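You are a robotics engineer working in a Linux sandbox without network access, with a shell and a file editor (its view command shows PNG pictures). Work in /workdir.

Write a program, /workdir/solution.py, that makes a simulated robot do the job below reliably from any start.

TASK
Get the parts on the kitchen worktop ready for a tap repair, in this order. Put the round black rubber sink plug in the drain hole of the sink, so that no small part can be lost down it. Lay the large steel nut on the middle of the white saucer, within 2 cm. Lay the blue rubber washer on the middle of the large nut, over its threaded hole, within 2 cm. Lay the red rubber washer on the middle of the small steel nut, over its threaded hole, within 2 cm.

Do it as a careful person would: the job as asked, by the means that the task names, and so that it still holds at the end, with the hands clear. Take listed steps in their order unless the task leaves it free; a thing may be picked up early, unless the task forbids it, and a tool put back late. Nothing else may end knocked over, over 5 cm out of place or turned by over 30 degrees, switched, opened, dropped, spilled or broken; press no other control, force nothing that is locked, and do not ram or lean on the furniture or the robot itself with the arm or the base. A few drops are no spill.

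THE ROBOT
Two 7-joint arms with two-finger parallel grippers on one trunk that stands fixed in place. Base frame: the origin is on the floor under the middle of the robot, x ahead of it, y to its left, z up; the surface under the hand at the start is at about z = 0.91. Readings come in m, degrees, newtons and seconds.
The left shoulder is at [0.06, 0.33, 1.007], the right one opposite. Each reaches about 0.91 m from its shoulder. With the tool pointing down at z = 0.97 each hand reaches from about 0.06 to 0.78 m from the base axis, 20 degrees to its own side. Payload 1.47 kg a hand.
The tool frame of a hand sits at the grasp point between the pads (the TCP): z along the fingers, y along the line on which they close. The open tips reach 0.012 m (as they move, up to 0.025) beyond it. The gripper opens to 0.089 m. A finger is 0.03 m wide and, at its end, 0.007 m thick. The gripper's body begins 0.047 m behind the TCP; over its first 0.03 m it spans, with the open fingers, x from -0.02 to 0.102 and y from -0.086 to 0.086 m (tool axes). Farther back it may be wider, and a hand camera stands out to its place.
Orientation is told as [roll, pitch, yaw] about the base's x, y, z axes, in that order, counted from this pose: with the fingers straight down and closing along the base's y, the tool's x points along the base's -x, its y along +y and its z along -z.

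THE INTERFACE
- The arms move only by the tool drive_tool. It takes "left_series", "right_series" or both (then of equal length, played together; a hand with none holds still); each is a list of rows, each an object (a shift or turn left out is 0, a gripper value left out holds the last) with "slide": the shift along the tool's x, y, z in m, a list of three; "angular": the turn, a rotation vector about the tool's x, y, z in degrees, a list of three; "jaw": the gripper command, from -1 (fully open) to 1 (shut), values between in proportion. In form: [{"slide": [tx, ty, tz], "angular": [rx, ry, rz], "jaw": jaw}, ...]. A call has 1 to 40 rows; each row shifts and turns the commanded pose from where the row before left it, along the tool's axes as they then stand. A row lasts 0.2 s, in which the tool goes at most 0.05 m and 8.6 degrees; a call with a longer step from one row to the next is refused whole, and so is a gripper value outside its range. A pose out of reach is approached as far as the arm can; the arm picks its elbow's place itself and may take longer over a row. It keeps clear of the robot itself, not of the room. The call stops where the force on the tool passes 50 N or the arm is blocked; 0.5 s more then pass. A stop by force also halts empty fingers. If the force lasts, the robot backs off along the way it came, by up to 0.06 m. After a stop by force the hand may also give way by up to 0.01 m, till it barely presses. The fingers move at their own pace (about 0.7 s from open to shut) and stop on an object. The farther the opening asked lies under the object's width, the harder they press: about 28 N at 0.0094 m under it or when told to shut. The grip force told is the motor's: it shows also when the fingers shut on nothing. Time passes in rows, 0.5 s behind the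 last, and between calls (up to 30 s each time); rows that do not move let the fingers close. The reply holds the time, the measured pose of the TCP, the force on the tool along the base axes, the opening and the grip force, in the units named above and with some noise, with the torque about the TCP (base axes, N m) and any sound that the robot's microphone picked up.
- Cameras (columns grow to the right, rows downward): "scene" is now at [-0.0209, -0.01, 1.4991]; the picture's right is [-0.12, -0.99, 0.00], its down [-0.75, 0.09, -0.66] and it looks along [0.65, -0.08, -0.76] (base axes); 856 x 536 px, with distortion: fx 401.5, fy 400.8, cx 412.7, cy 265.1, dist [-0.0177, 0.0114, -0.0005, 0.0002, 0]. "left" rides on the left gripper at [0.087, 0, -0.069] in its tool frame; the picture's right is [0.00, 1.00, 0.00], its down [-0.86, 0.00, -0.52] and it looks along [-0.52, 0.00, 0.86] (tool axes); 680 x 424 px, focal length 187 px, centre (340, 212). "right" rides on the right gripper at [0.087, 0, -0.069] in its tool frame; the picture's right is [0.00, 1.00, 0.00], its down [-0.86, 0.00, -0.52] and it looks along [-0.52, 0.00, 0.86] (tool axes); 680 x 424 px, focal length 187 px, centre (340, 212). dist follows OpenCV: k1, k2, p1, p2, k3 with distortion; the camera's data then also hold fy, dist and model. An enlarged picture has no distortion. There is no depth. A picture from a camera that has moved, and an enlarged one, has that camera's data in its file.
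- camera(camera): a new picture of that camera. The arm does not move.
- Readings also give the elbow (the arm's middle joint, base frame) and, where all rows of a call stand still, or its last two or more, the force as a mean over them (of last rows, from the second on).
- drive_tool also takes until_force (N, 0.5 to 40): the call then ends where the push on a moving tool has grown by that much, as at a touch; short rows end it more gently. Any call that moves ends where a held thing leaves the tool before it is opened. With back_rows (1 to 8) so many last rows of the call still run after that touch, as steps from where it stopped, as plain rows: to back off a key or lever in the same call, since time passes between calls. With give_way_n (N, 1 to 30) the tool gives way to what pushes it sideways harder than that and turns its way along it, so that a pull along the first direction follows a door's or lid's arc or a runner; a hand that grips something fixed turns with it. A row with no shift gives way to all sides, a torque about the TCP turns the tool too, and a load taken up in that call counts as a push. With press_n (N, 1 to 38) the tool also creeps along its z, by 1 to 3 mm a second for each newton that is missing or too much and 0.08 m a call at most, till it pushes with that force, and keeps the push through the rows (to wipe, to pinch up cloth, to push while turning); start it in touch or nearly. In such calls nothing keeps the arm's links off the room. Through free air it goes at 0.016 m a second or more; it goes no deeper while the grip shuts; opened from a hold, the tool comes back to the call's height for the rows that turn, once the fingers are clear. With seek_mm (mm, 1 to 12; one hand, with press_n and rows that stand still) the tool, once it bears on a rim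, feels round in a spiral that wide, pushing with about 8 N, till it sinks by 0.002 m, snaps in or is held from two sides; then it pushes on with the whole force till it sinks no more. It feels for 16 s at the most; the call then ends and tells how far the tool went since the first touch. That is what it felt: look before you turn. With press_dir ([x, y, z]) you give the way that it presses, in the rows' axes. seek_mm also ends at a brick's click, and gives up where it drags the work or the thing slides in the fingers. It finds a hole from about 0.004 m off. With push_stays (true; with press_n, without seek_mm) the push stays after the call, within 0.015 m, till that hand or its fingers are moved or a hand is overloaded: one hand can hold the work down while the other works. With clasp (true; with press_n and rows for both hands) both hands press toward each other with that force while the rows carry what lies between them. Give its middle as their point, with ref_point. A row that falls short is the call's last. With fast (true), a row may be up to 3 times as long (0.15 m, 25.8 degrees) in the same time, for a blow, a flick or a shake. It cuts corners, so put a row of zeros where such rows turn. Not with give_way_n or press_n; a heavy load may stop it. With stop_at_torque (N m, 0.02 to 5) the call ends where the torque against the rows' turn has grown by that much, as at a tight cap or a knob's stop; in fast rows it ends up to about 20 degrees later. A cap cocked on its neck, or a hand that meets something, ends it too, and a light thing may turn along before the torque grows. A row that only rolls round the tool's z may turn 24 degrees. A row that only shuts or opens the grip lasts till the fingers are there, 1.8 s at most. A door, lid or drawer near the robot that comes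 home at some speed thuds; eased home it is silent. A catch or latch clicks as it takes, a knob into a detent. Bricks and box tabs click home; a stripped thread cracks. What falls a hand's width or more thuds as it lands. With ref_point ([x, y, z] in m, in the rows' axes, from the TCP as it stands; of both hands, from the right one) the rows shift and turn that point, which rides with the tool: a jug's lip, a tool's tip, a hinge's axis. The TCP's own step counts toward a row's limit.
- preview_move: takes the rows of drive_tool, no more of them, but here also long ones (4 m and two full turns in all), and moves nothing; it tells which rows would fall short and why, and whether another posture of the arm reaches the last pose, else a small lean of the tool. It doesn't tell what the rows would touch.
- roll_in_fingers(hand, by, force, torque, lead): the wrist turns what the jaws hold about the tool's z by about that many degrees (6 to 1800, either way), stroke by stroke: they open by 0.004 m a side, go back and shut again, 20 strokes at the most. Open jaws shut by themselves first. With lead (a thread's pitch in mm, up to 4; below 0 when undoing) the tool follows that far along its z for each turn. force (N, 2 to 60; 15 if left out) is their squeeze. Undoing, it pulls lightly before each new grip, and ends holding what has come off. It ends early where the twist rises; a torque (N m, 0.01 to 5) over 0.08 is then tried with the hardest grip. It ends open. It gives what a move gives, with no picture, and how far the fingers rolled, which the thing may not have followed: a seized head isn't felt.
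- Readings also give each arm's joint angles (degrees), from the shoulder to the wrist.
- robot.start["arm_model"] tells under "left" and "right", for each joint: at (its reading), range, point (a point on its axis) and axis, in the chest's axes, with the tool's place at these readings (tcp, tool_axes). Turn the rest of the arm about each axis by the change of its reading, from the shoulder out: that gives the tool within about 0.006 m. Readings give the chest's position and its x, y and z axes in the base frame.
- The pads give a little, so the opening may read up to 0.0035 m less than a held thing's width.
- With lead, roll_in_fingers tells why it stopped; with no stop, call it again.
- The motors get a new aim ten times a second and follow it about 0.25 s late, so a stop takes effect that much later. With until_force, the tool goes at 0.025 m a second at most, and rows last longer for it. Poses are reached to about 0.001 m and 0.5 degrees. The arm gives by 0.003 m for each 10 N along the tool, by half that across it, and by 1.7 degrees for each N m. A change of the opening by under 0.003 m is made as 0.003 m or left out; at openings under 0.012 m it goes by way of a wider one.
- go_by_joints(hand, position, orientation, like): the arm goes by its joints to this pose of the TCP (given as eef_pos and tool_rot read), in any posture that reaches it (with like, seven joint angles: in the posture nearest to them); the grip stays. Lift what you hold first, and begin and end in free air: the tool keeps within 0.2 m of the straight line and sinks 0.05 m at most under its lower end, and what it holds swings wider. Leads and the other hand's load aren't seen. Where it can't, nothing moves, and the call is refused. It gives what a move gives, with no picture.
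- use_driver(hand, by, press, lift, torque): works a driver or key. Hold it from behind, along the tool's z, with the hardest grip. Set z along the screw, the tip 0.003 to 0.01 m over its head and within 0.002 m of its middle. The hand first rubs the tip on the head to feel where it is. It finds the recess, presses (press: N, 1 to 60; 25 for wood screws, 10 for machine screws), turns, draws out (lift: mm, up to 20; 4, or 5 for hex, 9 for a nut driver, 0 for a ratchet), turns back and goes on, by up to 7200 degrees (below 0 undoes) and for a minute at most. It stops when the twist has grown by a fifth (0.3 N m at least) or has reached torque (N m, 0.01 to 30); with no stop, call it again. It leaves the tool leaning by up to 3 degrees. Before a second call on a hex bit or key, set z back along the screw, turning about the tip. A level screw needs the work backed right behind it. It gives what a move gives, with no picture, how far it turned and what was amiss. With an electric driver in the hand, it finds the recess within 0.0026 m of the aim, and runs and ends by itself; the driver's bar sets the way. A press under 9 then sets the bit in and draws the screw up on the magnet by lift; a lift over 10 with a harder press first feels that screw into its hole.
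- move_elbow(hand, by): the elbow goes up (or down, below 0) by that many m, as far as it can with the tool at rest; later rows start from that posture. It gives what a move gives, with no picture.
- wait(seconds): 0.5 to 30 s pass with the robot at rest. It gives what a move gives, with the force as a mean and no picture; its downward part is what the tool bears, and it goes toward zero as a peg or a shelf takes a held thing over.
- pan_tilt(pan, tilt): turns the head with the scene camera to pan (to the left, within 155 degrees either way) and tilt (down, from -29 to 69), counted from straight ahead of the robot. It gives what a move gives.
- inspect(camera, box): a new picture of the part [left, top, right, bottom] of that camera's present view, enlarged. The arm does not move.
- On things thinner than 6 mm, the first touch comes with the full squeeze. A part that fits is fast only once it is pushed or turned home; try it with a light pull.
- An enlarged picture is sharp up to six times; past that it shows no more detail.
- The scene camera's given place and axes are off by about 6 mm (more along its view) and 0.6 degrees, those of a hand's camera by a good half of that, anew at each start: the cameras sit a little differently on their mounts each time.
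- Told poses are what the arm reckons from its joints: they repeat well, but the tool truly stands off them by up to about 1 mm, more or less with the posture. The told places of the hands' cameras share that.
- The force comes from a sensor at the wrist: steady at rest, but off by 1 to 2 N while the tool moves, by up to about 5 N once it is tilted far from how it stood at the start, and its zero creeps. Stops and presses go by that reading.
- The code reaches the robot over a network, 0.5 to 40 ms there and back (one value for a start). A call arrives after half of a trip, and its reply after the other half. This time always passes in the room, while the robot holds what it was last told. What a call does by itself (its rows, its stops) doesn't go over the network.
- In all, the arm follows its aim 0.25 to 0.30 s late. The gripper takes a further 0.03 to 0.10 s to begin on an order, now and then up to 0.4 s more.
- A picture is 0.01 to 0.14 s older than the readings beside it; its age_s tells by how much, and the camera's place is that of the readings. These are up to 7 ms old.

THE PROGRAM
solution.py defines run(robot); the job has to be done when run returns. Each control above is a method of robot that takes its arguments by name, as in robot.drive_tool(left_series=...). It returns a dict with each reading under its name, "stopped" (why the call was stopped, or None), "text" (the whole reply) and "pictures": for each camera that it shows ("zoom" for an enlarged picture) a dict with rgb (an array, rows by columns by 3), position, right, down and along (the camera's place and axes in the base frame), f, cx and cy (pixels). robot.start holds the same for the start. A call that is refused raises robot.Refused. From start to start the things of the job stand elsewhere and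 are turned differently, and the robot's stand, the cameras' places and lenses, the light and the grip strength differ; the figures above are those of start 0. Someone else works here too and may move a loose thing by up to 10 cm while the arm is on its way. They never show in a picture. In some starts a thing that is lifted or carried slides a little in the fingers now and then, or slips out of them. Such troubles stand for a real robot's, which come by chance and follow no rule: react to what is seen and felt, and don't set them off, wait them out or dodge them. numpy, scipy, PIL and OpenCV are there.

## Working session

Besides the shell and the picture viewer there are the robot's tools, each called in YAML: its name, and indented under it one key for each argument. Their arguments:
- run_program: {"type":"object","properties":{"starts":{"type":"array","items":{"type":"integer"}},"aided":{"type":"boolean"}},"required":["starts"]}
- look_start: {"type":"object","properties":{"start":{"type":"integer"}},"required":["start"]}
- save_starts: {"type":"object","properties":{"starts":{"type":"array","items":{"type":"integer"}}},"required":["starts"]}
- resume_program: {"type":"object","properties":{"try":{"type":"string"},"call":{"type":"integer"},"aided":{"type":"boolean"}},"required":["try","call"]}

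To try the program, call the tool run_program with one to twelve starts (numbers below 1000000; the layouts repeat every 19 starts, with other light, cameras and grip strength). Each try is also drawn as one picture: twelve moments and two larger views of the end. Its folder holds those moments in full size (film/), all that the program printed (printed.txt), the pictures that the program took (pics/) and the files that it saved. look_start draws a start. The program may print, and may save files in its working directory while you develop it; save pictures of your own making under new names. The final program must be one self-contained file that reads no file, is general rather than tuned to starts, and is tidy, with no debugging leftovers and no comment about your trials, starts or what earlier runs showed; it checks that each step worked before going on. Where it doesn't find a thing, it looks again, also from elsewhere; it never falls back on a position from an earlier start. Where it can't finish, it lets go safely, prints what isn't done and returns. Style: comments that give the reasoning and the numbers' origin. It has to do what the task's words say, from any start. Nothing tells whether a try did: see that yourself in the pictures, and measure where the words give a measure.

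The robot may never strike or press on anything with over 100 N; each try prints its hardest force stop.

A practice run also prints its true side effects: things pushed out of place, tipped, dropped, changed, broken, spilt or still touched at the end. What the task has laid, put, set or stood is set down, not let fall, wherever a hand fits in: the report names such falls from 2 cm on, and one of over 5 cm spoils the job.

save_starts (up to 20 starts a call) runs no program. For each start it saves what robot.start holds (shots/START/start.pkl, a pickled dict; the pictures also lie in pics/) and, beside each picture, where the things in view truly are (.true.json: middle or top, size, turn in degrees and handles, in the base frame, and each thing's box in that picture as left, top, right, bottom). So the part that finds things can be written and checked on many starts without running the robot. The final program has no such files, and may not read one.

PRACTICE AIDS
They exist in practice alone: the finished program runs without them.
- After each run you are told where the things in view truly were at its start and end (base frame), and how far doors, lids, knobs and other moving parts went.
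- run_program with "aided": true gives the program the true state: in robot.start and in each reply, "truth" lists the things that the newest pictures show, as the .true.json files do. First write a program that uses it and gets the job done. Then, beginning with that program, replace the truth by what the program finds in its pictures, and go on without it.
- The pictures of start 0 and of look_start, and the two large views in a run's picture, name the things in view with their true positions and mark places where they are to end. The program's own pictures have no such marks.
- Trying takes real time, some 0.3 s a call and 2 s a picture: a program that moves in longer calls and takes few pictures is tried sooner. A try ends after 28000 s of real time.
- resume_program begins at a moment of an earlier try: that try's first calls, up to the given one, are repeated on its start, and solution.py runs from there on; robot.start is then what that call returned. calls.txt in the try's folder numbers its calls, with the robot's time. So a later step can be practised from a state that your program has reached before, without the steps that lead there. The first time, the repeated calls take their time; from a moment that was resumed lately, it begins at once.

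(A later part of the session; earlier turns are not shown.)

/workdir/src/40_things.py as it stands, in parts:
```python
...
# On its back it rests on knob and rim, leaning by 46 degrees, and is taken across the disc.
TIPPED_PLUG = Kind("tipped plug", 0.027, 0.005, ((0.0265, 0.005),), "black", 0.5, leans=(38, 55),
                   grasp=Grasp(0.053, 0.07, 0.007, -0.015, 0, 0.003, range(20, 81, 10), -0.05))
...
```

```bash
cd /workdir; cat src/50_vision.py
```

```text
# --------------------------------------------------------------------------------------------------
# Seeing. Steel mirrors its surroundings and the worktop glares, so brightness says little. Things
# are found by their outlines instead: by how well the edges in a picture run along them.
# --------------------------------------------------------------------------------------------------

COLOURS = {             # the rubber's own ratios are about 2; a camera's colour cast stays under 1.2
    "red": lambda r, g, b: r > 1.5 * np.maximum(g, b),
    "blue": lambda r, g, b: b > 1.5 * r,
    "green": lambda r, g, b: g > 1.3 * np.maximum(r, b),
    "black": lambda r, g, b: np.max([r, g, b], 0) < 110,
    "white": lambda r, g, b: np.min([r, g, b], 0) > 100,
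    "steel": lambda r, g, b: (r < 1.5 * g) & (b < 1.5 * r),
}
FINGER_EDGES = np.array([                       # in the tool's axes, from the middle of the pad's end
    [(0.015, 0.0025, 0), (0.015, 0.0065, 0)], [(0.015, 0.007, -0.001), (0.015, 0.007, -0.016)],     # blade
    [(0.014, 0, -0.001), (-0.014, 0, -0.001)], [(-0.014, 0, -0.001), (-0.014, 0, -0.036)],          # pad
    [(0.01, 0.0085, -0.012), (0.01, 0.0125, -0.012)], [(0.01, 0.013, -0.013), (0.01, 0.013, -0.03)],  # rib
])


def project(picture, points):
    """Columns and rows at which a picture shows points; far outside it for those behind the camera."""
    offset = points - np.array(picture["position"])
    depth = np.maximum(offset @ picture["along"], 1e-6)
    x, y = (np.clip(offset @ picture[axis] / depth, -9, 9) for axis in ("right", "down"))
    k1, k2, p1, p2, k3 = picture.get("dist", np.zeros(5))
    r2 = np.minimum(x * x + y * y, 2)
    radial = 1 + r2 * (k1 + r2 * (k2 + r2 * k3))
    x, y = (x * radial + 2 * p1 * x * y + p2 * (r2 + 2 * x * x),
            y * radial + 2 * p2 * x * y + p1 * (r2 + 2 * y * y))
    return picture["cx"] + picture["f"] * x, picture["cy"] + picture.get("fy", picture["f"]) * y


def edge_field(image, seen=True):
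    """Edges as complex numbers: twice the angle of the colour gradient, so that light on dark
    equals dark on light, and a length that nears 1 where the gradient stands out of the grain."""
    image = cv2.GaussianBlur(np.sqrt(image.astype(np.float32) + 4), (0, 0), 0.8)
    gradient = cv2.Sobel(image, -1, 1, 0) + 1j * cv2.Sobel(image, -1, 0, 1)
    energy = (np.abs(gradient) ** 2).sum(2)
    seen = np.broadcast_to(seen, energy.shape)
    grain = 6 * np.median(energy[seen]) if seen.any() else 0
    # Weighing against the strongest edge close by keeps the ridge of a strong edge narrow.
    return seen * (gradient ** 2).sum(2) / (0.8 * energy + 0.2 * cv2.dilate(energy, np.ones((5, 5))) + grain + 0.1)


def camera_error(picture, position, axes, opening):
    """How far a hand's camera sits from its told place, in the tool's axes, and how well that fits.

    The fingers are in every picture at a known place, so the camera is shifted till their edges
    lie on the edges seen. What its tilt adds is nearly the same for a thing just past the fingers.
    """
    lines = FINGER_EDGES + (0, opening / 2, tip_length(opening))
    starts, ends = np.vstack([lines, lines * (1, -1, 1)]).swapaxes(0, 1)
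    points = position + np.linspace(starts, ends, 11)[1:-1] @ axes.T
    u, v = project(picture, points)
    across = -np.exp(2j * np.arctan2(v[-1] - v[0], u[-1] - u[0]))
    sharp = edge_field(picture["rgb"])
    error = np.zeros(3)
    for step, count, blur in ((0.0007, 12, 2), (0.00015, 8, 0)):
        steps = np.arange(-count, count + 1) * step
        errors = error + np.stack(np.meshgrid(steps, steps, steps), -1).reshape(-1, 3)
        u, v = project(picture, points - (errors @ axes.T)[:, None, None])
        edges = ndimage.map_coordinates(ndimage.gaussian_filter(sharp, blur), (v, u), order=1)
        fits = (edges / across).real.mean((1, 2))
        error = errors[fits.argmax()]
    return error, fits.max()


class Plan:
    """A picture laid flat on a square in the room: rows run along the x of its axes, columns along y."""

    def __init__(self, picture, middle, reach, cell, axes=np.eye(3)):
        self.cell, self.count = cell, int(np.ceil(reach / cell))
        steps = np.arange(-self.count, self.count + 1) * cell
        points = middle + np.stack(np.meshgrid(steps, steps, indexing="ij"), -1) @ axes.T[:2]
        u, v = project(picture, points)
        image = picture["rgb"]
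        pixels = cell * picture["f"] / np.linalg.norm(middle - picture["position"])
        if pixels > 1.3:
            image = cv2.GaussianBlur(image, (0, 0), 0.4 * pixels)
        self.image = cv2.remap(image.astype(np.float32), u.astype(np.float32), v.astype(np.float32),
                               cv2.INTER_LINEAR, borderMode=cv2.BORDER_REPLICATE)
        self.seen = (u > 3) & (u < image.shape[1] - 4) & (v > 3) & (v < image.shape[0] - 4)
        self.edges = edge_field(self.image, self.seen)

    def fit(self, corners):
        """For every cell, the share of a polygon (corners in x, y), put there, that edges bear out."""
        sides = np.roll(corners, -1, 0) - corners
        lengths = np.linalg.norm(sides, axis=1)
        count = int(2 * lengths.max() / self.cell) + 1
        half = int(np.abs(corners).max() / self.cell) + 2
        cells = half + (corners + (np.arange(count)[:, None, None] + 0.5) / count * sides) / self.cell
        across = -np.exp(2j * np.arctan2(*sides.T)) * lengths / lengths.sum() / count
        stencil, low = np.zeros((2 * half + 1, 2 * half + 1), complex), np.floor(cells).astype(int)
        for near in np.ndindex(2, 2):
            np.add.at(stencil, tuple((low + near).T), (across * np.abs(1 - (cells - low) - near).prod(2)).T)
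        return sum(cv2.filter2D(part(self.edges).astype(np.float32), -1, part(stencil),
                                borderType=cv2.BORDER_CONSTANT) for part in (np.real, np.imag))

    def peaks(self, scores, reach):
        """Yield the cells of the best scores within reach of the middle, and their exact offsets from it."""
        offsets = np.abs(np.arange(-self.count, self.count + 1)) * self.cell
        rest = np.where(np.maximum.outer(offsets, offsets) <= reach, scores, -np.inf)
        while rest.max() > -np.inf:
            row, column = np.unravel_index(rest.argmax(), rest.shape)
            around = scores[row - 1:row + 2, column - 1:column + 2]
            fraction = np.array(ndimage.center_of_mass(np.maximum(around - around.mean(), 1e-9))) - 1
            yield (row, column), np.append((fraction + (row, column) - self.count) * self.cell, 0)
            rest[max(row - 6, 0):row + 7, max(column - 6, 0):column + 7] = -np.inf


def polygon(distance, sides=0, turn=0.0):
    """Corners round the origin, with the sides at this distance; without sides, a circle."""
    sides = sides or 40
    angles = turn + (np.arange(sides) + 0.5) * 2 * np.pi / sides
    return distance / np.cos(np.pi / sides) * np.column_stack([np.cos(angles), np.sin(angles)])


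def matches(picture, kind, guess, reach, cell, turns, sizes):
    """Yield the places round a guess where a picture has the outlines of a thing, the best fit first."""
    cell = max(cell, 0.7 * np.linalg.norm(guess.foot - picture["position"]) / picture["f"])
    distances, heights = np.transpose(kind.outlines)
    axes, side = guess.axes, reach + 1.2 * kind.radius + 4 * cell
    plans = [Plan(picture, guess.foot + height * axes[:, 2], side, cell, axes) for height in heights]
    shapes = [(turn, size) for turn in (turns if kind.sides else [0]) for size in sizes]
    # A long outline is less often matched by chance than a short one, so it weighs more.
    fits = np.array([np.average([plan.fit(polygon(size * distance, kind.sides, turn))
                                 for plan, distance in zip(plans, distances)], 0, np.sqrt(distances))
                     for turn, size in shapes])
    for (row, column), offset in plans[0].peaks(fits.max(0), reach):
        best = fits[:, row, column].argmax()
        yield Sighting(guess.foot + axes @ offset, *shapes[best], fits[best, row, column], guess.lean)


def colour_share(picture, kind, sighting):
    """How much of the ring just inside the outer outline has the colour of the thing."""
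    distance, height = kind.outlines[0]
    ring = np.insert(polygon(0.75 * distance), 2, height, axis=1) @ sighting.axes.T
    u, v = project(picture, sighting.foot + ring)
    image = np.moveaxis(cv2.blur(picture["rgb"], (2, 2)), 2, 0)
    colours = (ndimage.map_coordinates(channel, (v, u), float, order=0, mode="nearest") for channel in image)
    return COLOURS[kind.colour](*colours).mean()


def spot(picture, kind, around, reach, settle=lambda guess: guess, askew=False, leeway=0.04):
    """The sighting of a thing within reach of a point and about level with it, or None.

    settle moves a guess to the height at which it would rest. With askew it may lean as after a
    fall. It may look larger or smaller by the leeway, as its distance is not exactly known.
    """
    def sizes(step):
        return 1 + step * np.arange(-int(leeway / step), int(leeway / step) + 1)

    def worth(sighting):                        # of two like fits, the more level one is the likelier
        return sighting.fit - 0.15 * (sighting.tilt - least)

    def best_lean(guess, step, count, reach, turns):
        steps = step * np.arange(-count, count + 1)
        leans = [guess.lean + (x, y, 0) for x in steps for y in steps]
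        return max((next(matches(picture, kind, settle(replace(guess, lean=lean)), reach, rough, turns, [1]))
                    for lean in leans if least <= np.linalg.norm(lean) <= most), key=worth)

    least, most = np.multiply(kind.leans, DEG)
    rough, all_turns, near_turns = kind.radius / 16, np.arange(0, 60, 10) * DEG, np.arange(-6, 7, 3) * DEG
    guesses = islice(matches(picture, kind, Sighting(around), reach, rough, all_turns, sizes(0.05)), 10)
    guesses = [guess for guess in guesses if guess.fit > kind.least_fit / (3 if askew else 2)
               and colour_share(picture, kind, guess) > 0.2]
    sightings = []
    for guess in guesses[:3]:
        if askew:
            guess = best_lean(guess, 15 * DEG, 3, 0.6 * kind.radius, all_turns)
            guess = best_lean(guess, 5 * DEG, 2, 0.3 * kind.radius, guess.turn + near_turns[::2])
        sighting = next(matches(picture, kind, settle(guess), kind.radius / 7, kind.radius / 40,
                                guess.turn + near_turns, sizes(0.013)))
        if worth(sighting) > kind.least_fit and colour_share(picture, kind, sighting) > 0.5:
            sightings.append(sighting)
    return max(sightings, key=worth, default=None)


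def spot_sink(pictures, around, reach):
    """The drain's x and y from the outlines of the sheet and the basin, and the fit summed over the pictures."""
    plans = [Plan(picture, np.append(around, SHEET_Z), reach + 0.52, 0.006) for picture in pictures]
    fits = sum(share * plan.fit(np.array([(x0, y0), (x1, y0), (x1, y1), (x0, y1)])) for plan in plans
               for share, (x0, x1, y0, y1) in ((0.63, SHEET), (0.37, BASIN)))        # by their lengths
    cell, offset = next(plans[0].peaks(fits, reach))
    return around + offset[:2], fits[cell]
```

```bash
cd /workdir; sed -n 1,290p src/60_job.py
```

```text
# --------------------------------------------------------------------------------------------------
# The job
# --------------------------------------------------------------------------------------------------

SINK_RANGE = np.array([0.55, 0.3]), 0.9         # middle and reach of where a sink could be worked at
PATCHES = (                                     # of the counter, from the drain; the likeliest first
    (-0.13, -0.65), (-0.13, -0.92), (0.07, -0.37), (0.2, -0.25), (0.14, -0.68),
    (0.2, -0.44), (-0.15, -0.35), (0.0, 0.0), (-0.13, -1.15),
)
PATCH_REACH = 0.17
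FREE_SPOTS = [(x, y) for x in (-0.14, -0.06) for y in (-0.26, -0.34, -0.42, -0.58, -0.66, -0.74, -0.82)]
ATTEMPTS = 10                                   # for one step
ASKEW = 12 * DEG                                # a level thing is seen to lean by up to 7 degrees
TURNED_OVER = -40 * DEG                         # tilted back any further, the camera meets the worktop
PLUG_PUSH = 12                                  # N, with which the plug is pressed on to the drain

Hold = namedtuple("Hold", "hand kind tilt foot")    # the foot is in the tool's axes


class Job:
    def __init__(self, robot):
        self.robot = robot
        self.readings = dict(robot.start)
        self.scene = robot.start["pictures"]["scene"]       # the head's present view
        self.kitchen = None
        self.hands = []
        self.known = {}         # kind: its latest sighting
        self.lost = {}          # kind: where it was last, if it has been moved and is not yet laid
        self.mistaken = []      # (kind, foot) that a close look did not bear out
        self.missed = []        # (foot, heading) of grasps that failed
        self.done = []          # the steps
        self.held = None        # a Hold while something is in the fingers

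    # Taking pictures ------------------------------------------------------------------------------

    def enlarge(self, camera, view, point, reach):
        """An enlarged picture of what lies within reach of the point in the camera's present view."""
        rows, columns = view["rgb"].shape[:2]
        u, v = project(view, point + reach * np.array([(1, 0, 0), (-1, 0, 0), (0, 1, 0), (0, -1, 0)]))
        share = np.clip(max(np.ptp(u) / columns, np.ptp(v) / rows), 1 / 6, 1)
        left = np.clip((u.min() + u.max() - share * columns) / 2, 0, (1 - share) * columns)
        top = np.clip((v.min() + v.max() - share * rows) / 2, 0, (1 - share) * rows)
        box = [int(edge) for edge in (left, top, left + share * columns, top + share * rows)]
        return self.robot.inspect(camera=camera, box=box)["pictures"]["zoom"]

    def hand_view(self, hand, point, reach):
        x, y, z = hand.axes.T
        cos, sin = np.cos(CAMERA_SQUINT), np.sin(CAMERA_SQUINT)
        view = {**self.robot.start["pictures"][hand.name], "position": hand.eye,
                "right": y, "down": -cos * x - sin * z, "along": cos * z - sin * x}
        picture = self.enlarge(hand.name, view, point, reach)
        return {**picture, "position": picture["position"] + hand.axes @ hand.camera_error}

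    def calibrate(self, hand):
        """Place a hand's camera by its empty fingers, unless they have been seen against a bright ground."""
        if hand.camera_fit < 0.6:
            picture = self.hand_view(hand, hand.position + 0.015 * hand.axes[:, 2], 0.035)
            error, fit = camera_error(picture, hand.position, hand.axes, hand.opening)
            if fit > hand.camera_fit:
                hand.camera_error, hand.camera_fit = hand.camera_error + error, fit

    def turn_head(self, point):
        x, y, z = point - self.robot.start["pictures"]["scene"]["position"]
        self.robot.pan_tilt(pan=float(np.arctan2(y, x) / DEG),
                            tilt=float(min(np.arctan2(-z, np.hypot(x, y)) / DEG, 69)))
        self.scene = self.robot.camera(camera="scene")["pictures"]["scene"]
        return self.scene

    def head_view(self, point, reach):
        """An enlarged picture from the head, which turns only if the point is far off its axis."""
        offset = point - self.scene["position"]
        if offset @ self.scene["along"] < np.cos(20 * DEG) * np.linalg.norm(offset):
            self.turn_head(point)
        return self.enlarge("scene", self.scene, point, reach)

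    def go_and_see(self, point, swing=0):
        """Take a hand to where its camera has the point in sight, swung round it from straight behind."""
        poses = np.array([[*point, heading * DEG, tilt * DEG, 0] for heading in range(0, 360, 20)
                          for tilt in (0, 20, 40, 55)] * 2)
        axes = tool_axes(poses)
        # The line of sight passes 20 degrees above the fingers, through the free half of the picture.
        sight = axes @ (-np.sin(10 * DEG), 0, np.cos(10 * DEG))
        eyes = point - np.repeat((0.3, 0.22), len(poses) // 2)[:, None] * sight
        poses[:, :3] = eyes - axes @ CAMERA_IN_TOOL
        merits = []
        for hand in self.hands:
            x, y, _ = point - hand.arm.shoulder
            liking = (0.05 * self.kitchen.share_in_sight(eyes, point) - 0.005 * poses[:, 4]
                      + 0.008 * np.cos(poses[:, 3] - np.arctan2(y, x) - swing * DEG)
                      - 0.03 * np.hypot(x, y) - 0.012 * hand.parked)
            merits.append(merit(hand.planner(alone=True).rate(poses[:, None]), liking))
        hand, merits = max(zip(self.hands, merits), key=lambda pair: pair[1].max())
        hand.other.park()
        hand.travel(poses[:, None], merits)
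        return hand

    def views(self, places, reach):
        """Pictures of these places: first those that need no arm to move, then from several sides."""
        for place in places:
            for hand in self.hands:
                if not hand.parked and np.linalg.norm(hand.position - place) < 0.2:
                    yield self.hand_view(hand, place, reach), place
            yield self.head_view(place, reach), place
        for swing in (0, 70, -70):
            for place in places:
                with suppress(Setback):
                    yield self.hand_view(self.go_and_see(place, swing), place, reach), place
            self.mistaken.clear()

    # Keeping track of the things ------------------------------------------------------------------

    def on_surface(self, xy):
        return np.array([*xy[:2], self.kitchen.surface(xy)])

    def ground(self, kind, points):
        """Height of what is under these points; a thing that is carried may get on to the saucer or a nut."""
        height = self.kitchen.surface(points)
        for other, sighting in self.known.items():
            if kind.grasp and other.top and other is not kind:
                distance = np.linalg.norm(points[..., :2] - sighting.foot[:2], axis=-1)
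                height = np.maximum(height, sighting.foot[2] + np.interp(distance, *other.top, right=-1))
        return height

    def settle(self, kind, eye, guess):
        """The guess, moved along the line of sight till it comes to rest; if askew, on its lowest edge."""
        ray = guess.foot - eye
        heights = np.arange(BASIN_Z, min(eye[2], WORKTOP_Z + 0.04), 0.0005)[::-1]
        feet = guess.foot + np.outer(heights - guess.foot[2], ray / ray[2])
        edge = kind.radius * guess.axes @ np.cross(guess.lean, UP) / (guess.tilt + 1e-9)
        rest = self.ground(kind, feet + edge) - edge[2]
        if guess.tilt < ASKEW:
            rest = np.maximum(rest, self.ground(kind, feet))
        return replace(guess, foot=feet[np.argmax(heights < rest + 0.0003)])

    def sight(self, picture, kind, around, reach):
        """Look for a resting thing in a picture. One that has been handled may lie askew."""
        return spot(picture, kind, around, reach, partial(self.settle, kind, picture["position"]),
                    askew=kind.leans[0] or kind.leans[1] and kind in self.lost)

    def scan(self, picture, around, reach, kinds):
        """Note those of these things that a picture shows, but no part of the robot that looks like one."""
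        body = np.vstack([hand.balls() for hand in self.hands])
        eye = np.array(picture["position"])
        for kind in kinds:
            sighting = self.sight(picture, kind, around, reach)
            if sighting is None or any(other is kind and np.linalg.norm(foot - sighting.foot) < 0.02
                                       for other, foot in self.mistaken):
                continue
            start = eye + 0.04 * (sighting.foot - eye) / np.linalg.norm(sighting.foot - eye)
            if (from_line(body[:, :3], start, sighting.foot) > body[:, 3]).all():
                self.known[kind] = sighting

    def lying_about(self):
        """The loose things that are neither held nor laid where they belong."""
        laid = [step.kind for step in self.done]
        return [kind for kind in LOOSE if kind not in laid and not (self.held and self.held.kind is kind)]

    def find(self, kind):
        """The thing's sighting; if there is none, it is searched for, first round where it was last."""
            places = [self.on_surface(self.kitchen.origin[:2] + patch) for patch in PATCHES]
            if kind in self.lost:
                last = self.on_surface(self.lost[kind])
                places = [last] + sorted(places, key=lambda place: np.linalg.norm(place - last))
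            elif kind is PLUG:
                places.sort(key=lambda place: place[2] != SHEET_Z)
            for picture, place in self.views(places, PATCH_REACH):
                self.scan(picture, place, PATCH_REACH, [k for k in self.lying_about() if k not in self.known])
                if kind in self.known:
                    break
                if kind is PLUG and kind in self.lost:
                    self.scan(picture, place, PATCH_REACH, [TIPPED_PLUG])
                    if TIPPED_PLUG in self.known:
                        raise Setback("the sink plug lies on its back")
            else:
                raise NotFound(f"the {kind.name} was not found")
        return self.known[kind]

    def forget(self, kind, place):
        """Note that a thing is somewhere round this place, which undoes the step that laid it."""
        self.known.pop(kind, None)
        self.lost[kind] = place
        self.done = [step for step in self.done if step.kind is not kind]

    def look_closely(self, hand, kind):
        """Renew the sightings of a thing under the hand and of its neighbours, and return its own."""
        around = self.known[kind].foot
        picture = self.hand_view(hand, around, max(0.05, kind.radius + 0.02))
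        sighting = (self.sight(picture, kind, around, 0.03)
                    or self.sight(self.hand_view(hand, around, 0.2), kind, around, 0.13))
        if sighting is None:
            self.mistaken.append((kind, around))
            self.forget(kind, around)
            raise Setback(f"the {kind.name} is not where it was seen")
        self.known[kind] = sighting
        self.scan(picture, self.on_surface(around), 0.06, [k for k in self.lying_about() if k is not kind])
        return sighting

    def look_at_held(self):
        """See where the thing is in the fingers, as it may have slid; its size tells its distance."""
        hand, kind, _, foot = self.held
        around = hand.position + hand.axes @ foot
        picture = self.hand_view(hand, around, kind.radius + 0.015)
        sighting = spot(picture, kind, around, 0.018, leeway=0.11)
        if sighting is not None:
            seen = picture["position"] + (sighting.foot - picture["position"]) / sighting.size
            self.held = self.held._replace(foot=(seen - hand.position) @ hand.axes)

    # Picking up -----------------------------------------------------------------------------------

    def rate(self, planner, kind, place, stances, held=None):
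        """Room of approaches to a place, with the furniture and with the things that lie beside it."""
        options = approaches(kind, place, stances, held)
        neighbours = [(other, sighting) for other, sighting in self.known.items() if other is not kind
                      and sighting.foot[2] + other.height > place.foot[2] - 0.002
                      and np.linalg.norm(sighting.foot[:2] - place.foot[:2]) > other.radius]
        beside = finger_room(options[:, -1], kind.grasp.opening, neighbours)
        # Brushing past a loose thing is bad, but no reason to give up.
        return np.minimum(planner.rate(options), np.maximum(beside, LEAST_ROOM + 0.001 * np.exp(beside)))

    def held_up(self, kind, stances):
        """By what share of a thing's height the sink's sheet, the saucer or a nut may hold the tips up."""
        tips = fingertips(approaches(kind, self.known[kind], stances)[:, -1], kind.grasp)
        ground = self.ground(kind, tips + np.insert(polygon(0.004, 6), 2, 0, axis=1)[:, None, None]).max(0)
        return np.maximum(ground - tips[..., 2] + kind.grasp.gap, 0).max(1) / kind.height

    @staticmethod
    def ease(hand, foot, stances):
        """Liking for headings that keep the wrist unwound, and for few turns of it."""
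        x, y, _ = foot - hand.arm.shoulder
        return 0.002 * np.cos(stances[:, 0] - np.arctan2(y, x)) + 0.001 * np.cos(stances[:, 0] - hand.pose[3])

    def grasps(self, hand, kind, seat):
        """Stances in which a hand might take a thing, and their merits."""
        grasp, thing = kind.grasp, self.known[kind]
        planner = hand.planner(grasp.opening, alone=True)
        at_seat = self.rate(planner, kind, seat, all_stances(HEADINGS, grasp.tilts))
        at_seat = at_seat.reshape(len(grasp.tilts), -1).max(1)

        def judge(stances):
            room = self.rate(planner, kind, thing, stances)
            later = np.interp(stances[:, 1] / DEG, grasp.tilts, at_seat)
            # A grasp that does not fit at the seat costs a stop on the way and a second grasp.
            cost = np.where(later >= 1.5 * LEAST_ROOM, 0.4 * (AMPLE_ROOM - later), 0.012)
            cost += np.abs(stances[:, 1:]) @ (grasp.tilt_cost, 0.02, 0.003)
            hover = approaches(kind, thing, stances)[:, 0]
            eyes = hover[:, :3] + tool_axes(hover) @ CAMERA_IN_TOOL
            cost += 0.03 * (1 - self.kitchen.share_in_sight(eyes, thing.foot)) + 0.004 * hand.parked
            cost += 0.06 * self.held_up(kind, stances)
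            for foot, heading in self.missed:
                if np.linalg.norm(foot - thing.foot) < 0.01:
                    cost += 0.01 * np.cos(stances[:, 0] - heading) ** 8
            # The less room there is, the more it alone counts.
            return room, (self.ease(hand, thing.foot, stances) - cost) * np.maximum(room / AMPLE_ROOM, 0.2)

        stances = squared(kind, thing, all_stances(HEADINGS, grasp.tilts, grasp.rolls, grasp.shares))
        stances = np.unique(stances.round(6), axis=0)
        room, liking = judge(stances)
        # In a tight place the room is in a narrow range, which is sought round the best stances so far.
        limits = [(grasp.tilts[end] * DEG, grasp.rolls[end] * DEG, share) for end, share in ((0, -0.6), (-1, 0.6))]
        for spread in (1, 0.6, 0.3) if kind is PLUG and room.max() > -0.03 else ():
            best = stances[np.argsort(room + liking)[-10:]].repeat(20, axis=0)
            more = RANDOM.normal(best, spread * np.array([0.15, 0.1, 0.1, 0.5]))
            more[:, 1:] = np.clip(more[:, 1:], *limits)
            stances = np.vstack([stances, more])
            room, liking = np.hstack([(room, liking), judge(more)])
        return stances, merit(room, liking, TIGHT_ROOM)

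    def hover_over(self, kind, seat):
        """Bring open fingers over a thing, till two looks in a row agree; return the hand and its stance."""
        for _ in range(4):
            thing = self.find(kind)
            hand, stances, merits = max(((hand, *self.grasps(hand, kind, seat)) for hand in self.hands),
                                        key=lambda choice: choice[2].max())
            hand.other.park()
            hand.set_opening(kind.grasp.opening)
            try:
                stance = stances[[hand.travel(approaches(kind, thing, stances), merits)]]
            except NoWay:
                # Seen from afar, it may be 0.02 off, and so seem to lie in a tighter place than it does.
                hand.park()
                self.look_closely(self.go_and_see(thing.foot), kind)
                continue
            least = min(LEAST_ROOM, self.rate(hand.planner(), kind, thing, stance)[0] - 0.001)
            most = self.held_up(kind, stance)[0] + 0.4
            self.calibrate(hand)
            for look in range(3):
                before, thing = thing, self.look_closely(hand, kind)
                stance, shift = squared(kind, thing, stance), np.linalg.norm(thing.foot - before.foot)
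                if (shift > 0.025 or self.rate(hand.planner(), kind, thing, stance)[0] < least
```

```bash
cd /workdir; sed -n 291,560p src/60_job.py
```

```text
                        or self.held_up(kind, stance)[0] > most):
                    break
                if look and shift < 0.003:
                    return hand, stance
                hand.go(approaches(kind, thing, stance)[0, 0])
        raise Setback(f"no hand could be lined up with the {kind.name}")

    def pick(self, kind, seat):
        grasp = kind.grasp
        hand, stance = self.hover_over(kind, seat)
        if self.on_slope(kind):
            self.sweep_in(hand, kind)
            hand, stance = self.hover_over(kind, seat)
        hover, _, near, _ = approaches(kind, self.known[kind], stance)[0]
        hand.go(near)
        # Beside a washer that lies on a nut the fingertips touch nothing, and stop 0.004 under it.
        hand.feel_down(FEEL + grasp.gap + 0.004)
        if grasp.gap:
            hand.go(shifted(hand.aim, grasp.gap * UP))
        hand.set_opening(grasp.width - grasp.squeeze)
        if hand.holding and abs(hand.opening - grasp.width) < 0.005:
            self.take_up(hand, kind, stance)
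        else:
            hand.set_opening(grasp.opening)
        hand.go(near)
        hand.go(hover)
        if not self.held:
            self.missed.append((self.known[kind].foot, stance[0, 0]))
            raise Setback(f"the fingers missed the {kind.name}")

    def on_slope(self, kind):
        """Whether a washer lies snug on the saucer's slope, where the fingertips cannot get at its edge."""
        foot = self.known[kind].foot
        return (kind in (BLUE_WASHER, RED_WASHER) and SAUCER in self.known
                and 0.027 < self.off_middle(kind, SAUCER) < SAUCER.radius and foot[2] < self.ground(kind, foot) + 0.005)

    def sweep_in(self, hand, kind):
        """Push a washer down the slope to the saucer's floor, with a corner of the shut fingers."""
        middle, distance = self.known[SAUCER].foot, self.off_middle(kind, SAUCER)
        outward = (self.known[kind].foot - middle) * (1, 1, 0) / distance
        (inner, outer), (low, high) = SAUCER.top
        slope = (high - low) / (outer - inner)
        # The corner runs 0.001 over the slope, and the rest of the fingertips is raised off it.
        ends = np.array([[distance + kind.radius + 0.008], [inner + 0.008]])
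        corners = middle + ends * outward + (low + 0.001 + slope * (ends - inner)) * UP
        options = []
        for way in (1, -1):
            angles = np.arctan2(way * outward[1], way * outward[0]), way * (np.arctan(slope) + 5 * DEG), 0
            poses = np.column_stack([corners, [angles] * 2])
            poses[:, :3] -= tool_axes(poses) @ (-way * FINGER_WIDTH / 2, 0, tip_length(0))
            options.append([shifted(poses[0], 0.025 * UP), *poses, shifted(poses[1], HOVER * UP)])
        options = np.array(options)
        hand.set_opening(0)
        for pose in options[hand.travel(options, merit(hand.planner().rate(options), 0, TIGHT_ROOM)), 1:]:
            hand.go(pose)
        self.known[kind] = Sighting(corners[1] - kind.radius * outward)
        if LARGE_NUT in self.known and self.off_middle(LARGE_NUT, SAUCER) < inner:      # it may have been pushed
            self.look_closely(self.go_and_see(middle), LARGE_NUT)

    def take_up(self, hand, kind, stance):
        """Note that the hand holds the thing, which from now on counts as a part of it."""
        tilt, foot = stance[0, 1], foot_in_tool(kind, stance)[0]
        if kind is TIPPED_PLUG:
            tilt, foot = TURNED_OVER, foot - 0.025 * upright(TURNED_OVER)       # the bottom of its rim
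        self.held = Hold(hand, kind, tilt, foot)
        self.forget(kind, self.known[kind].foot)
        ring = np.insert(polygon(kind.radius - 0.009, 8), 2, 0.01, axis=1)
        centres = foot + ring @ tool_axes(np.array([0, 0, 0, 0, tilt, 0]))
        hand.load = np.insert(centres, 3, 0.008, axis=1)

    # Laying down ----------------------------------------------------------------------------------

    def fall(self, points):
        """How far a thing that slipped here might fall. The saucer counts as deep, as it is hard to pick from."""
        beyond = np.linalg.norm(points[..., :2] - self.known[SAUCER].foot[:2], axis=-1) if SAUCER in self.known else 1
        return self.kitchen.fall(points) + np.interp(beyond - SAUCER.radius, (0.02, 0.04), (0.15, 0))

    def carry_to(self, seat, aside):
        """Bring the held thing over a seat; return the stance, or None if this grasp does not fit there."""
        hand, kind, tilt, foot = self.held
        stances = all_stances(np.arange(0, 360, 6), [tilt / DEG])
        options = approaches(kind, seat, stances, foot)
        # Hovering a little short of the seat lets the camera see it past the held thing.
        options[:, 0, :2] -= aside * np.column_stack([np.cos(stances[:, 0]), np.sin(stances[:, 0])])
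        planner = hand.planner(kind.grasp.opening, alone=True)
        room = np.minimum(self.rate(planner, kind, seat, stances, foot), planner.rate(options[:, :1]))
        try:
            return stances[[hand.travel(options, merit(room, self.ease(hand, seat.foot, stances)), self.fall)]]
        except NoWay:
            return None

    def line_up(self, target):
        """Hover by the target, till two looks in a row agree; return the stance as carry_to does."""
        if target is DRAIN:                     # it cannot have moved since the survey
            return self.carry_to(self.seat(target), 0)
        aim = None
        for _ in range(6):
            seat = self.seat(target)
            arriving = aim is None or np.linalg.norm(seat.foot - aim.foot) > 0.012
            if arriving:
                aim, stance = seat, self.carry_to(seat, 0.022)
                if stance is None:
                    return None
            self.look_closely(self.held.hand, target)
            if not arriving and np.linalg.norm(self.seat(target).foot - seat.foot) < 0.002:
                return stance
        raise Setback(f"the hand could not be lined up with the {target.name}")

    def lower(self, seat, stance, push=0):
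        """Set the held thing down on a seat by touch, let go, and rise to where the camera sees it."""
        self.look_at_held()
        hand, kind, _, foot = self.held
        hover, halfway, near, down = approaches(kind, seat, stance, foot)[0]
        hand.go(halfway)
        hand.go(near)
        touched = hand.feel_down(near[2] - down[2] + 0.008)
        if touched and hand.holding:
            if push:
                hand.feel_down(0.008, push)
            hand.set_opening(kind.grasp.opening)
            self.known[kind] = replace(seat, turn=stance[0, 0] + 90 * DEG)
        if not hand.holding:
            self.let_go()
        hand.go(near)
        hand.go(hover)
            raise Setback(f"the {kind.name} did not come to rest where it was lowered")

    def let_go(self):
        hand, kind, _, _ = self.held
        self.held, hand.load = None, hand.load[:0]
        self.lost[kind] = hand.position

    def set_aside(self, toward):
        """Put the held thing on the free spot nearest to a point, where it is easy to take again."""
        spots = [self.on_surface(self.kitchen.origin[:2] + spot) for spot in FREE_SPOTS]
        for foot in sorted(spots, key=lambda spot: np.linalg.norm(spot - toward)):
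            if all(np.linalg.norm(foot - s.foot) > k.radius + 0.05 for k, s in self.known.items()):
                stance = self.carry_to(Sighting(foot), 0)
                if stance is not None:
                    return self.lower(Sighting(foot), stance)
        raise Setback(f"there is no free spot for the {self.held.kind.name}")

    def turn_over(self):
        """Stand the tipped plug on its rim, leaning so far the other way that it comes to lie flat.

        Where the basin is too narrow for a steep grasp, it takes a second go, on the open worktop.
        """
        self.pick(TIPPED_PLUG, self.seat(DRAIN))
        self.set_aside(self.held.hand.position)
        self.forget(PLUG, self.known.pop(TIPPED_PLUG).foot)

    def seat(self, target):
        return Sighting(self.find(target).foot + np.interp(0, *target.top) * UP)

    def off_middle(self, kind, target):
        return np.linalg.norm(self.known[kind].foot[:2] - self.known[target].foot[:2])

    def lay(self, step):
        """Try one step. It may end with the thing set aside for a better grasp."""
        kind, target, tolerance = step
        if TIPPED_PLUG in self.known:
            return self.turn_over()
        if not self.held:
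            self.pick(kind, self.seat(target))
        hand, stance = self.held.hand, self.line_up(target)
        if stance is None:
            return self.set_aside(self.seat(target).foot)
        if target is LARGE_NUT and SAUCER in self.known and self.off_middle(target, SAUCER) > 0.014:
            self.forget(target, self.known[target].foot)
            raise Setback("the large nut has left the middle of the saucer")
        self.lower(self.seat(target), stance, PLUG_PUSH if kind is PLUG else 0)
        if self.look_closely(hand, kind).tilt > ASKEW:
            raise Setback(f"the {kind.name} lies askew on the {target.name}")
        off = self.off_middle(kind, target)
        if off > tolerance:
            raise Setback(f"the {kind.name} lies {off:.3f} m off the middle of the {target.name}")
        self.done.append(step)
        del self.lost[kind]
        print(f"The {kind.name} is on the {target.name}, {off:.3f} m from its middle.")

    # The course of the work -----------------------------------------------------------------------

    def locate_sink(self):
        """The drain's place to about 0.015, from the first pictures or else from a look round."""
        pictures = list(self.robot.start["pictures"].values())
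        for y in (0.9, 0.3, -0.3, 0.6):
            drain, fit = spot_sink(pictures, *SINK_RANGE)
            # A full view of the sink adds about 0.6; the worktop's long edges give up to 0.25 a picture.
            if fit > 0.3 * len(pictures):
                return drain
            pictures.append(self.turn_head(np.array([SINK_RANGE[0][0], y, SHEET_Z])))
        return spot_sink(pictures, *SINK_RANGE)[0]

    def survey(self):
        """Place the kitchen to about 0.002 by a close look at the drain, as the hands pass near the tap."""
        for hand in sorted(self.hands, key=lambda hand: hand.side * hand.position[1]):
            hand.park()
        guess = self.kitchen.origin + BASIN_Z * UP
        for swing in (0, -60, 60):
            hand = self.go_and_see(guess, swing)
            hand.set_opening(PLUG.grasp.opening)
            self.calibrate(hand)
            drain = spot(self.hand_view(hand, guess, 0.1), DRAIN, guess, 0.07)
            if drain is not None:
                self.known[DRAIN], self.kitchen.origin[:2] = drain, drain.foot[:2]
                return
        raise NotFound("the drain was not found")

    def put_down(self, keep_for=None):
        """After a setback: note that the held thing fell, or set it down unless its way is clear."""
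        if self.held and self.held.hand.holding and not (keep_for and keep_for.kind is self.held.kind
                                                         and keep_for.target in self.known):
            with reported():
                self.set_aside(self.held.hand.position)
        if self.held and not self.held.hand.holding:
            self.let_go()

    def next_step(self):
        return next((step for step in STEPS if step not in self.done), None)

    def work(self):
        self.kitchen = Kitchen(self.locate_sink())
        self.hands = left, right = [Hand(self.robot, self.readings, name, self.kitchen) for name in HANDS]
        left.other, right.other = right, left
        attempts = Counter()
        while (step := self.next_step()) and attempts[step] < ATTEMPTS:
            attempts[step] += 1
            try:
                if DRAIN not in self.known:
                    self.survey()
                self.lay(step)
            except Setback as why:
                print(f"Setback: {why}.")
                # A search goes over the whole counter, so one more of them is enough.
                attempts[step] += 3 * isinstance(why, NotFound)
                self.put_down(keep_for=self.next_step())

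    def finish(self):
        """Leave nothing in the fingers, take the hands clear, and tell what is left undone."""
        self.put_down()
        if self.held:
            hand = self.held.hand
            with reported():
                hand.feel_down(hand.position[2] - self.kitchen.surface(hand.position))
                hand.set_opening(self.held.kind.grasp.opening)
                hand.go(shifted(hand.aim, HOVER * UP))
        for hand in self.hands:
            with reported():
                hand.park()
        for step in STEPS:
            if step not in self.done:
                print(f"Not done: the {step.kind.name} is not on the {step.target.name}.")


def run(robot):
    job = Job(robot)
    job.work()
    job.finish()
```

```bash
cd /workdir; sed -i 's/((0.0265, 0.005),), "black"/((0.0255, 0.005),), "black"/' src/40_things.py; python3 dev/build.py final; cat dev/stress.py; cat dev/t_drop.py; cat dev/build.py; cat dev/log.py dev/check.py dev/verb.py
```

```text
import sys; sys.path.insert(0,'/workdir/dev')
import mock; from mock import *
import io,contextlib,traceback
mock.VERB="v" in sys.argv
for seed in range(int(sys.argv[1]),int(sys.argv[2])):
    rng=np.random.default_rng(seed); i=seed%19; m=Mock(i); mv=''
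    if seed>=19:
      for _ in range(100):
        k=PLUG if "p" in sys.argv else LOOSE[rng.integers(6)]; a=rng.uniform(0,6.28); p=m.things[k].foot+rng.uniform(.04,.1)*np.array([np.cos(a),np.sin(a),0]); l=p-m.K.origin
        if m.K.from_fixtures((p+.01*UP)[None])[0]>k.radius+.01 and inset(l,BASIN)<-k.radius and l[0]>FRONT_EDGE+k.radius and all(np.linalg.norm(t.foot-p)>kk.radius+k.radius+.02 for kk,t in m.things.items() if kk is not k): break
      p[2]=m.K.surface(p); m.things[k].foot=p; mv=f'{k.name} {l[:2].round(3)}'
    t=time.time(); out=io.StringIO()
    with contextlib.redirect_stdout(out):
        try: run(m)
        except Exception as e: print('ABORT',repr(e),traceback.format_exc()[-300:] if not isinstance(e,Setback) else '')
    if mock.VERB: print(out.getvalue())
    msg=[l for l in out.getvalue().split('\n') if l and 'its middle' not in l]
    print(seed,i,mv,'t',round(m.t),'pics',m.pics,'cpu',round(time.time()-t),'room %.3f'%m.minroom,sorted(set(msg))[:9],len(msg) or '',flush=True)
# experiment: let things fall on purpose, to practise the recovery
_lower = Job.lower
_DROPS = {PLUG: [], LARGE_NUT: [0.025, 0.045], BLUE_WASHER: [0.02, 0.03, 0.045], RED_WASHER: [0.012, 0.017]}
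_SKIP_PLUG = False
def _drop(self, seat, stance, push=0):
    hand, kind, _, foot = self.held
    if not _DROPS[kind]: return _lower(self, seat, stance, push)
    r, a = _DROPS[kind].pop(0), np.random.default_rng(len(self.robot.log)).uniform(0, 6.28)
    hand.go(shifted(approaches(kind, seat, stance, foot)[0, -1], (r * np.cos(a), r * np.sin(a), 0.04)))
    hand.set_opening(kind.grasp.opening)
    self.robot.wait(seconds=1)
    t = self.robot.T[_NAMES[kind.name]]
    print('DROP', len(self.robot.log), kind.name, 'r', r, '->', np.round(np.linalg.norm((np.array(t['centre']) - seat.foot)[:2]), 3), 'z', t['centre'][2], 'tilt', t['tilt'])
    raise Setback('dropped')
Job.lower = _drop
ATTEMPTS = 9
if _SKIP_PLUG: STEPS = STEPS[1:]
import glob,sys
src=''.join(open(f).read() for f in sorted(glob.glob('/workdir/src/*.py')))
open('/workdir/dev/core.py','w').write(src)
if len(sys.argv)>1:
    for h in sys.argv[1:]:
        if h!='final': src+='\n\n'+open(f'/workdir/dev/{h}.py').read()
    open('/workdir/solution.py','w').write(src.rstrip('\n')+'\n')
import pickle as _pickle, time as _time
class _Logged:
    def __init__(s, robot):
        s._r = robot; s.start = robot.start; s.Refused = robot.Refused; s.log = []; s.T = {}; s.note('start', {}, robot.start)
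    def note(s, name, args, reply):
        for t in reply.get('truth') or []: s.T[t['name']] = t
        for p in (reply.get('pictures') or {}).values():
            p['truth'] = {t['name']: t for t in reply.get('truth') or []}; p['call'] = len(s.log)
        s.log.append((name, args, {k: ({c: {a: b for a, b in p.items() if a != 'rgb'} for c, p in v.items()} if k == 'pictures' and v else v) for k, v in reply.items()}))
    def __getattr__(s, name):
        def call(**args):
            reply = getattr(s._r, name)(**args); s.note(name, args, reply); return reply
        return call
_run = run
QUERIES = []
def run(robot):
    r = _Logged(robot); t = _time.time()
    try: _run(r)
    finally:
        _pickle.dump({'log': r.log, 'queries': QUERIES}, open('log.pkl', 'wb')); print('cpu', round(_time.process_time()), 'wall', round(_time.time() - t))
# prints every sighting next to the truth (aided runs); the program itself does not use the truth
_NAMES={'sink plug':'sink plug','tipped plug':'sink plug','large nut':'m sixteen nut','small nut':'m ten nut','blue washer':'trap washer','red washer':'hose washer','saucer':'saucer','key tag':'key tag','drain':'sink outlet'}
_spot = spot
def spot(picture, kind, around, reach, *a, **k):
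    s = _spot(picture, kind, around, reach, *a, **k)
    QUERIES.append((picture['call'], kind.name, np.array(around), reach, np.array(picture['position']), s and (s.foot, s.turn, s.size, s.fit, s.lean)))
    return s
_travel = Hand.travel
def _tr(self, options, merits, fall=None):
    i = _travel(self, options, merits, fall); o = options[i][0]
    print('  #%d' % len(self.robot.log), self.name[0], (o[:3] - self.kitchen.origin).round(3), np.degrees(o[3:]).round(), 'm %.3f' % merits[i], file=open('verb.txt', 'a'))
    return i
Hand.travel = _tr
```

```bash
cd /workdir; export OMP_NUM_THREADS=1; (cd dev; timeout 550 python3 stress.py 0 10 > /tmp/s1.txt 2>&1 & timeout 550 python3 stress.py 10 19 > /tmp/s2.txt 2>&1; wait); cut -c1-260 /tmp/s1.txt /tmp/s2.txt
```

```text
0 0  t 110 pics 33 cpu 7 room 0.031 [] 
1 1  t 111 pics 43 cpu 9 room 0.031 [] 
2 2  t 129 pics 42 cpu 9 room 0.012 [] 
3 3  t 118 pics 31 cpu 8 room 0.033 [] 
4 4  t 160 pics 26 cpu 9 room 0.027 [] 
5 5  t 121 pics 31 cpu 8 room 0.025 [] 
6 6  t 123 pics 28 cpu 8 room 0.028 [] 
7 7  t 120 pics 27 cpu 7 room 0.026 [] 
8 8  t 144 pics 47 cpu 9 room 0.017 [] 
9 9  t 112 pics 48 cpu 8 room 0.024 [] 
10 10  t 134 pics 31 cpu 7 room 0.012 [] 
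11 11  t 185 pics 43 cpu 16 room 0.010 [] 
12 12  t 116 pics 42 cpu 10 room 0.025 [] 
13 13  t 132 pics 41 cpu 8 room 0.015 [] 
14 14  t 121 pics 28 cpu 8 room 0.024 [] 
15 15  t 115 pics 43 cpu 8 room 0.022 [] 
16 16  t 135 pics 33 cpu 8 room 0.022 [] 
17 17  t 129 pics 30 cpu 8 room 0.026 [] 
18 18  t 163 pics 33 cpu 10 room 0.008 [] 
```

```bash
cd /workdir; python3 dev/build.py log check verb
```

```text
(no output)
```

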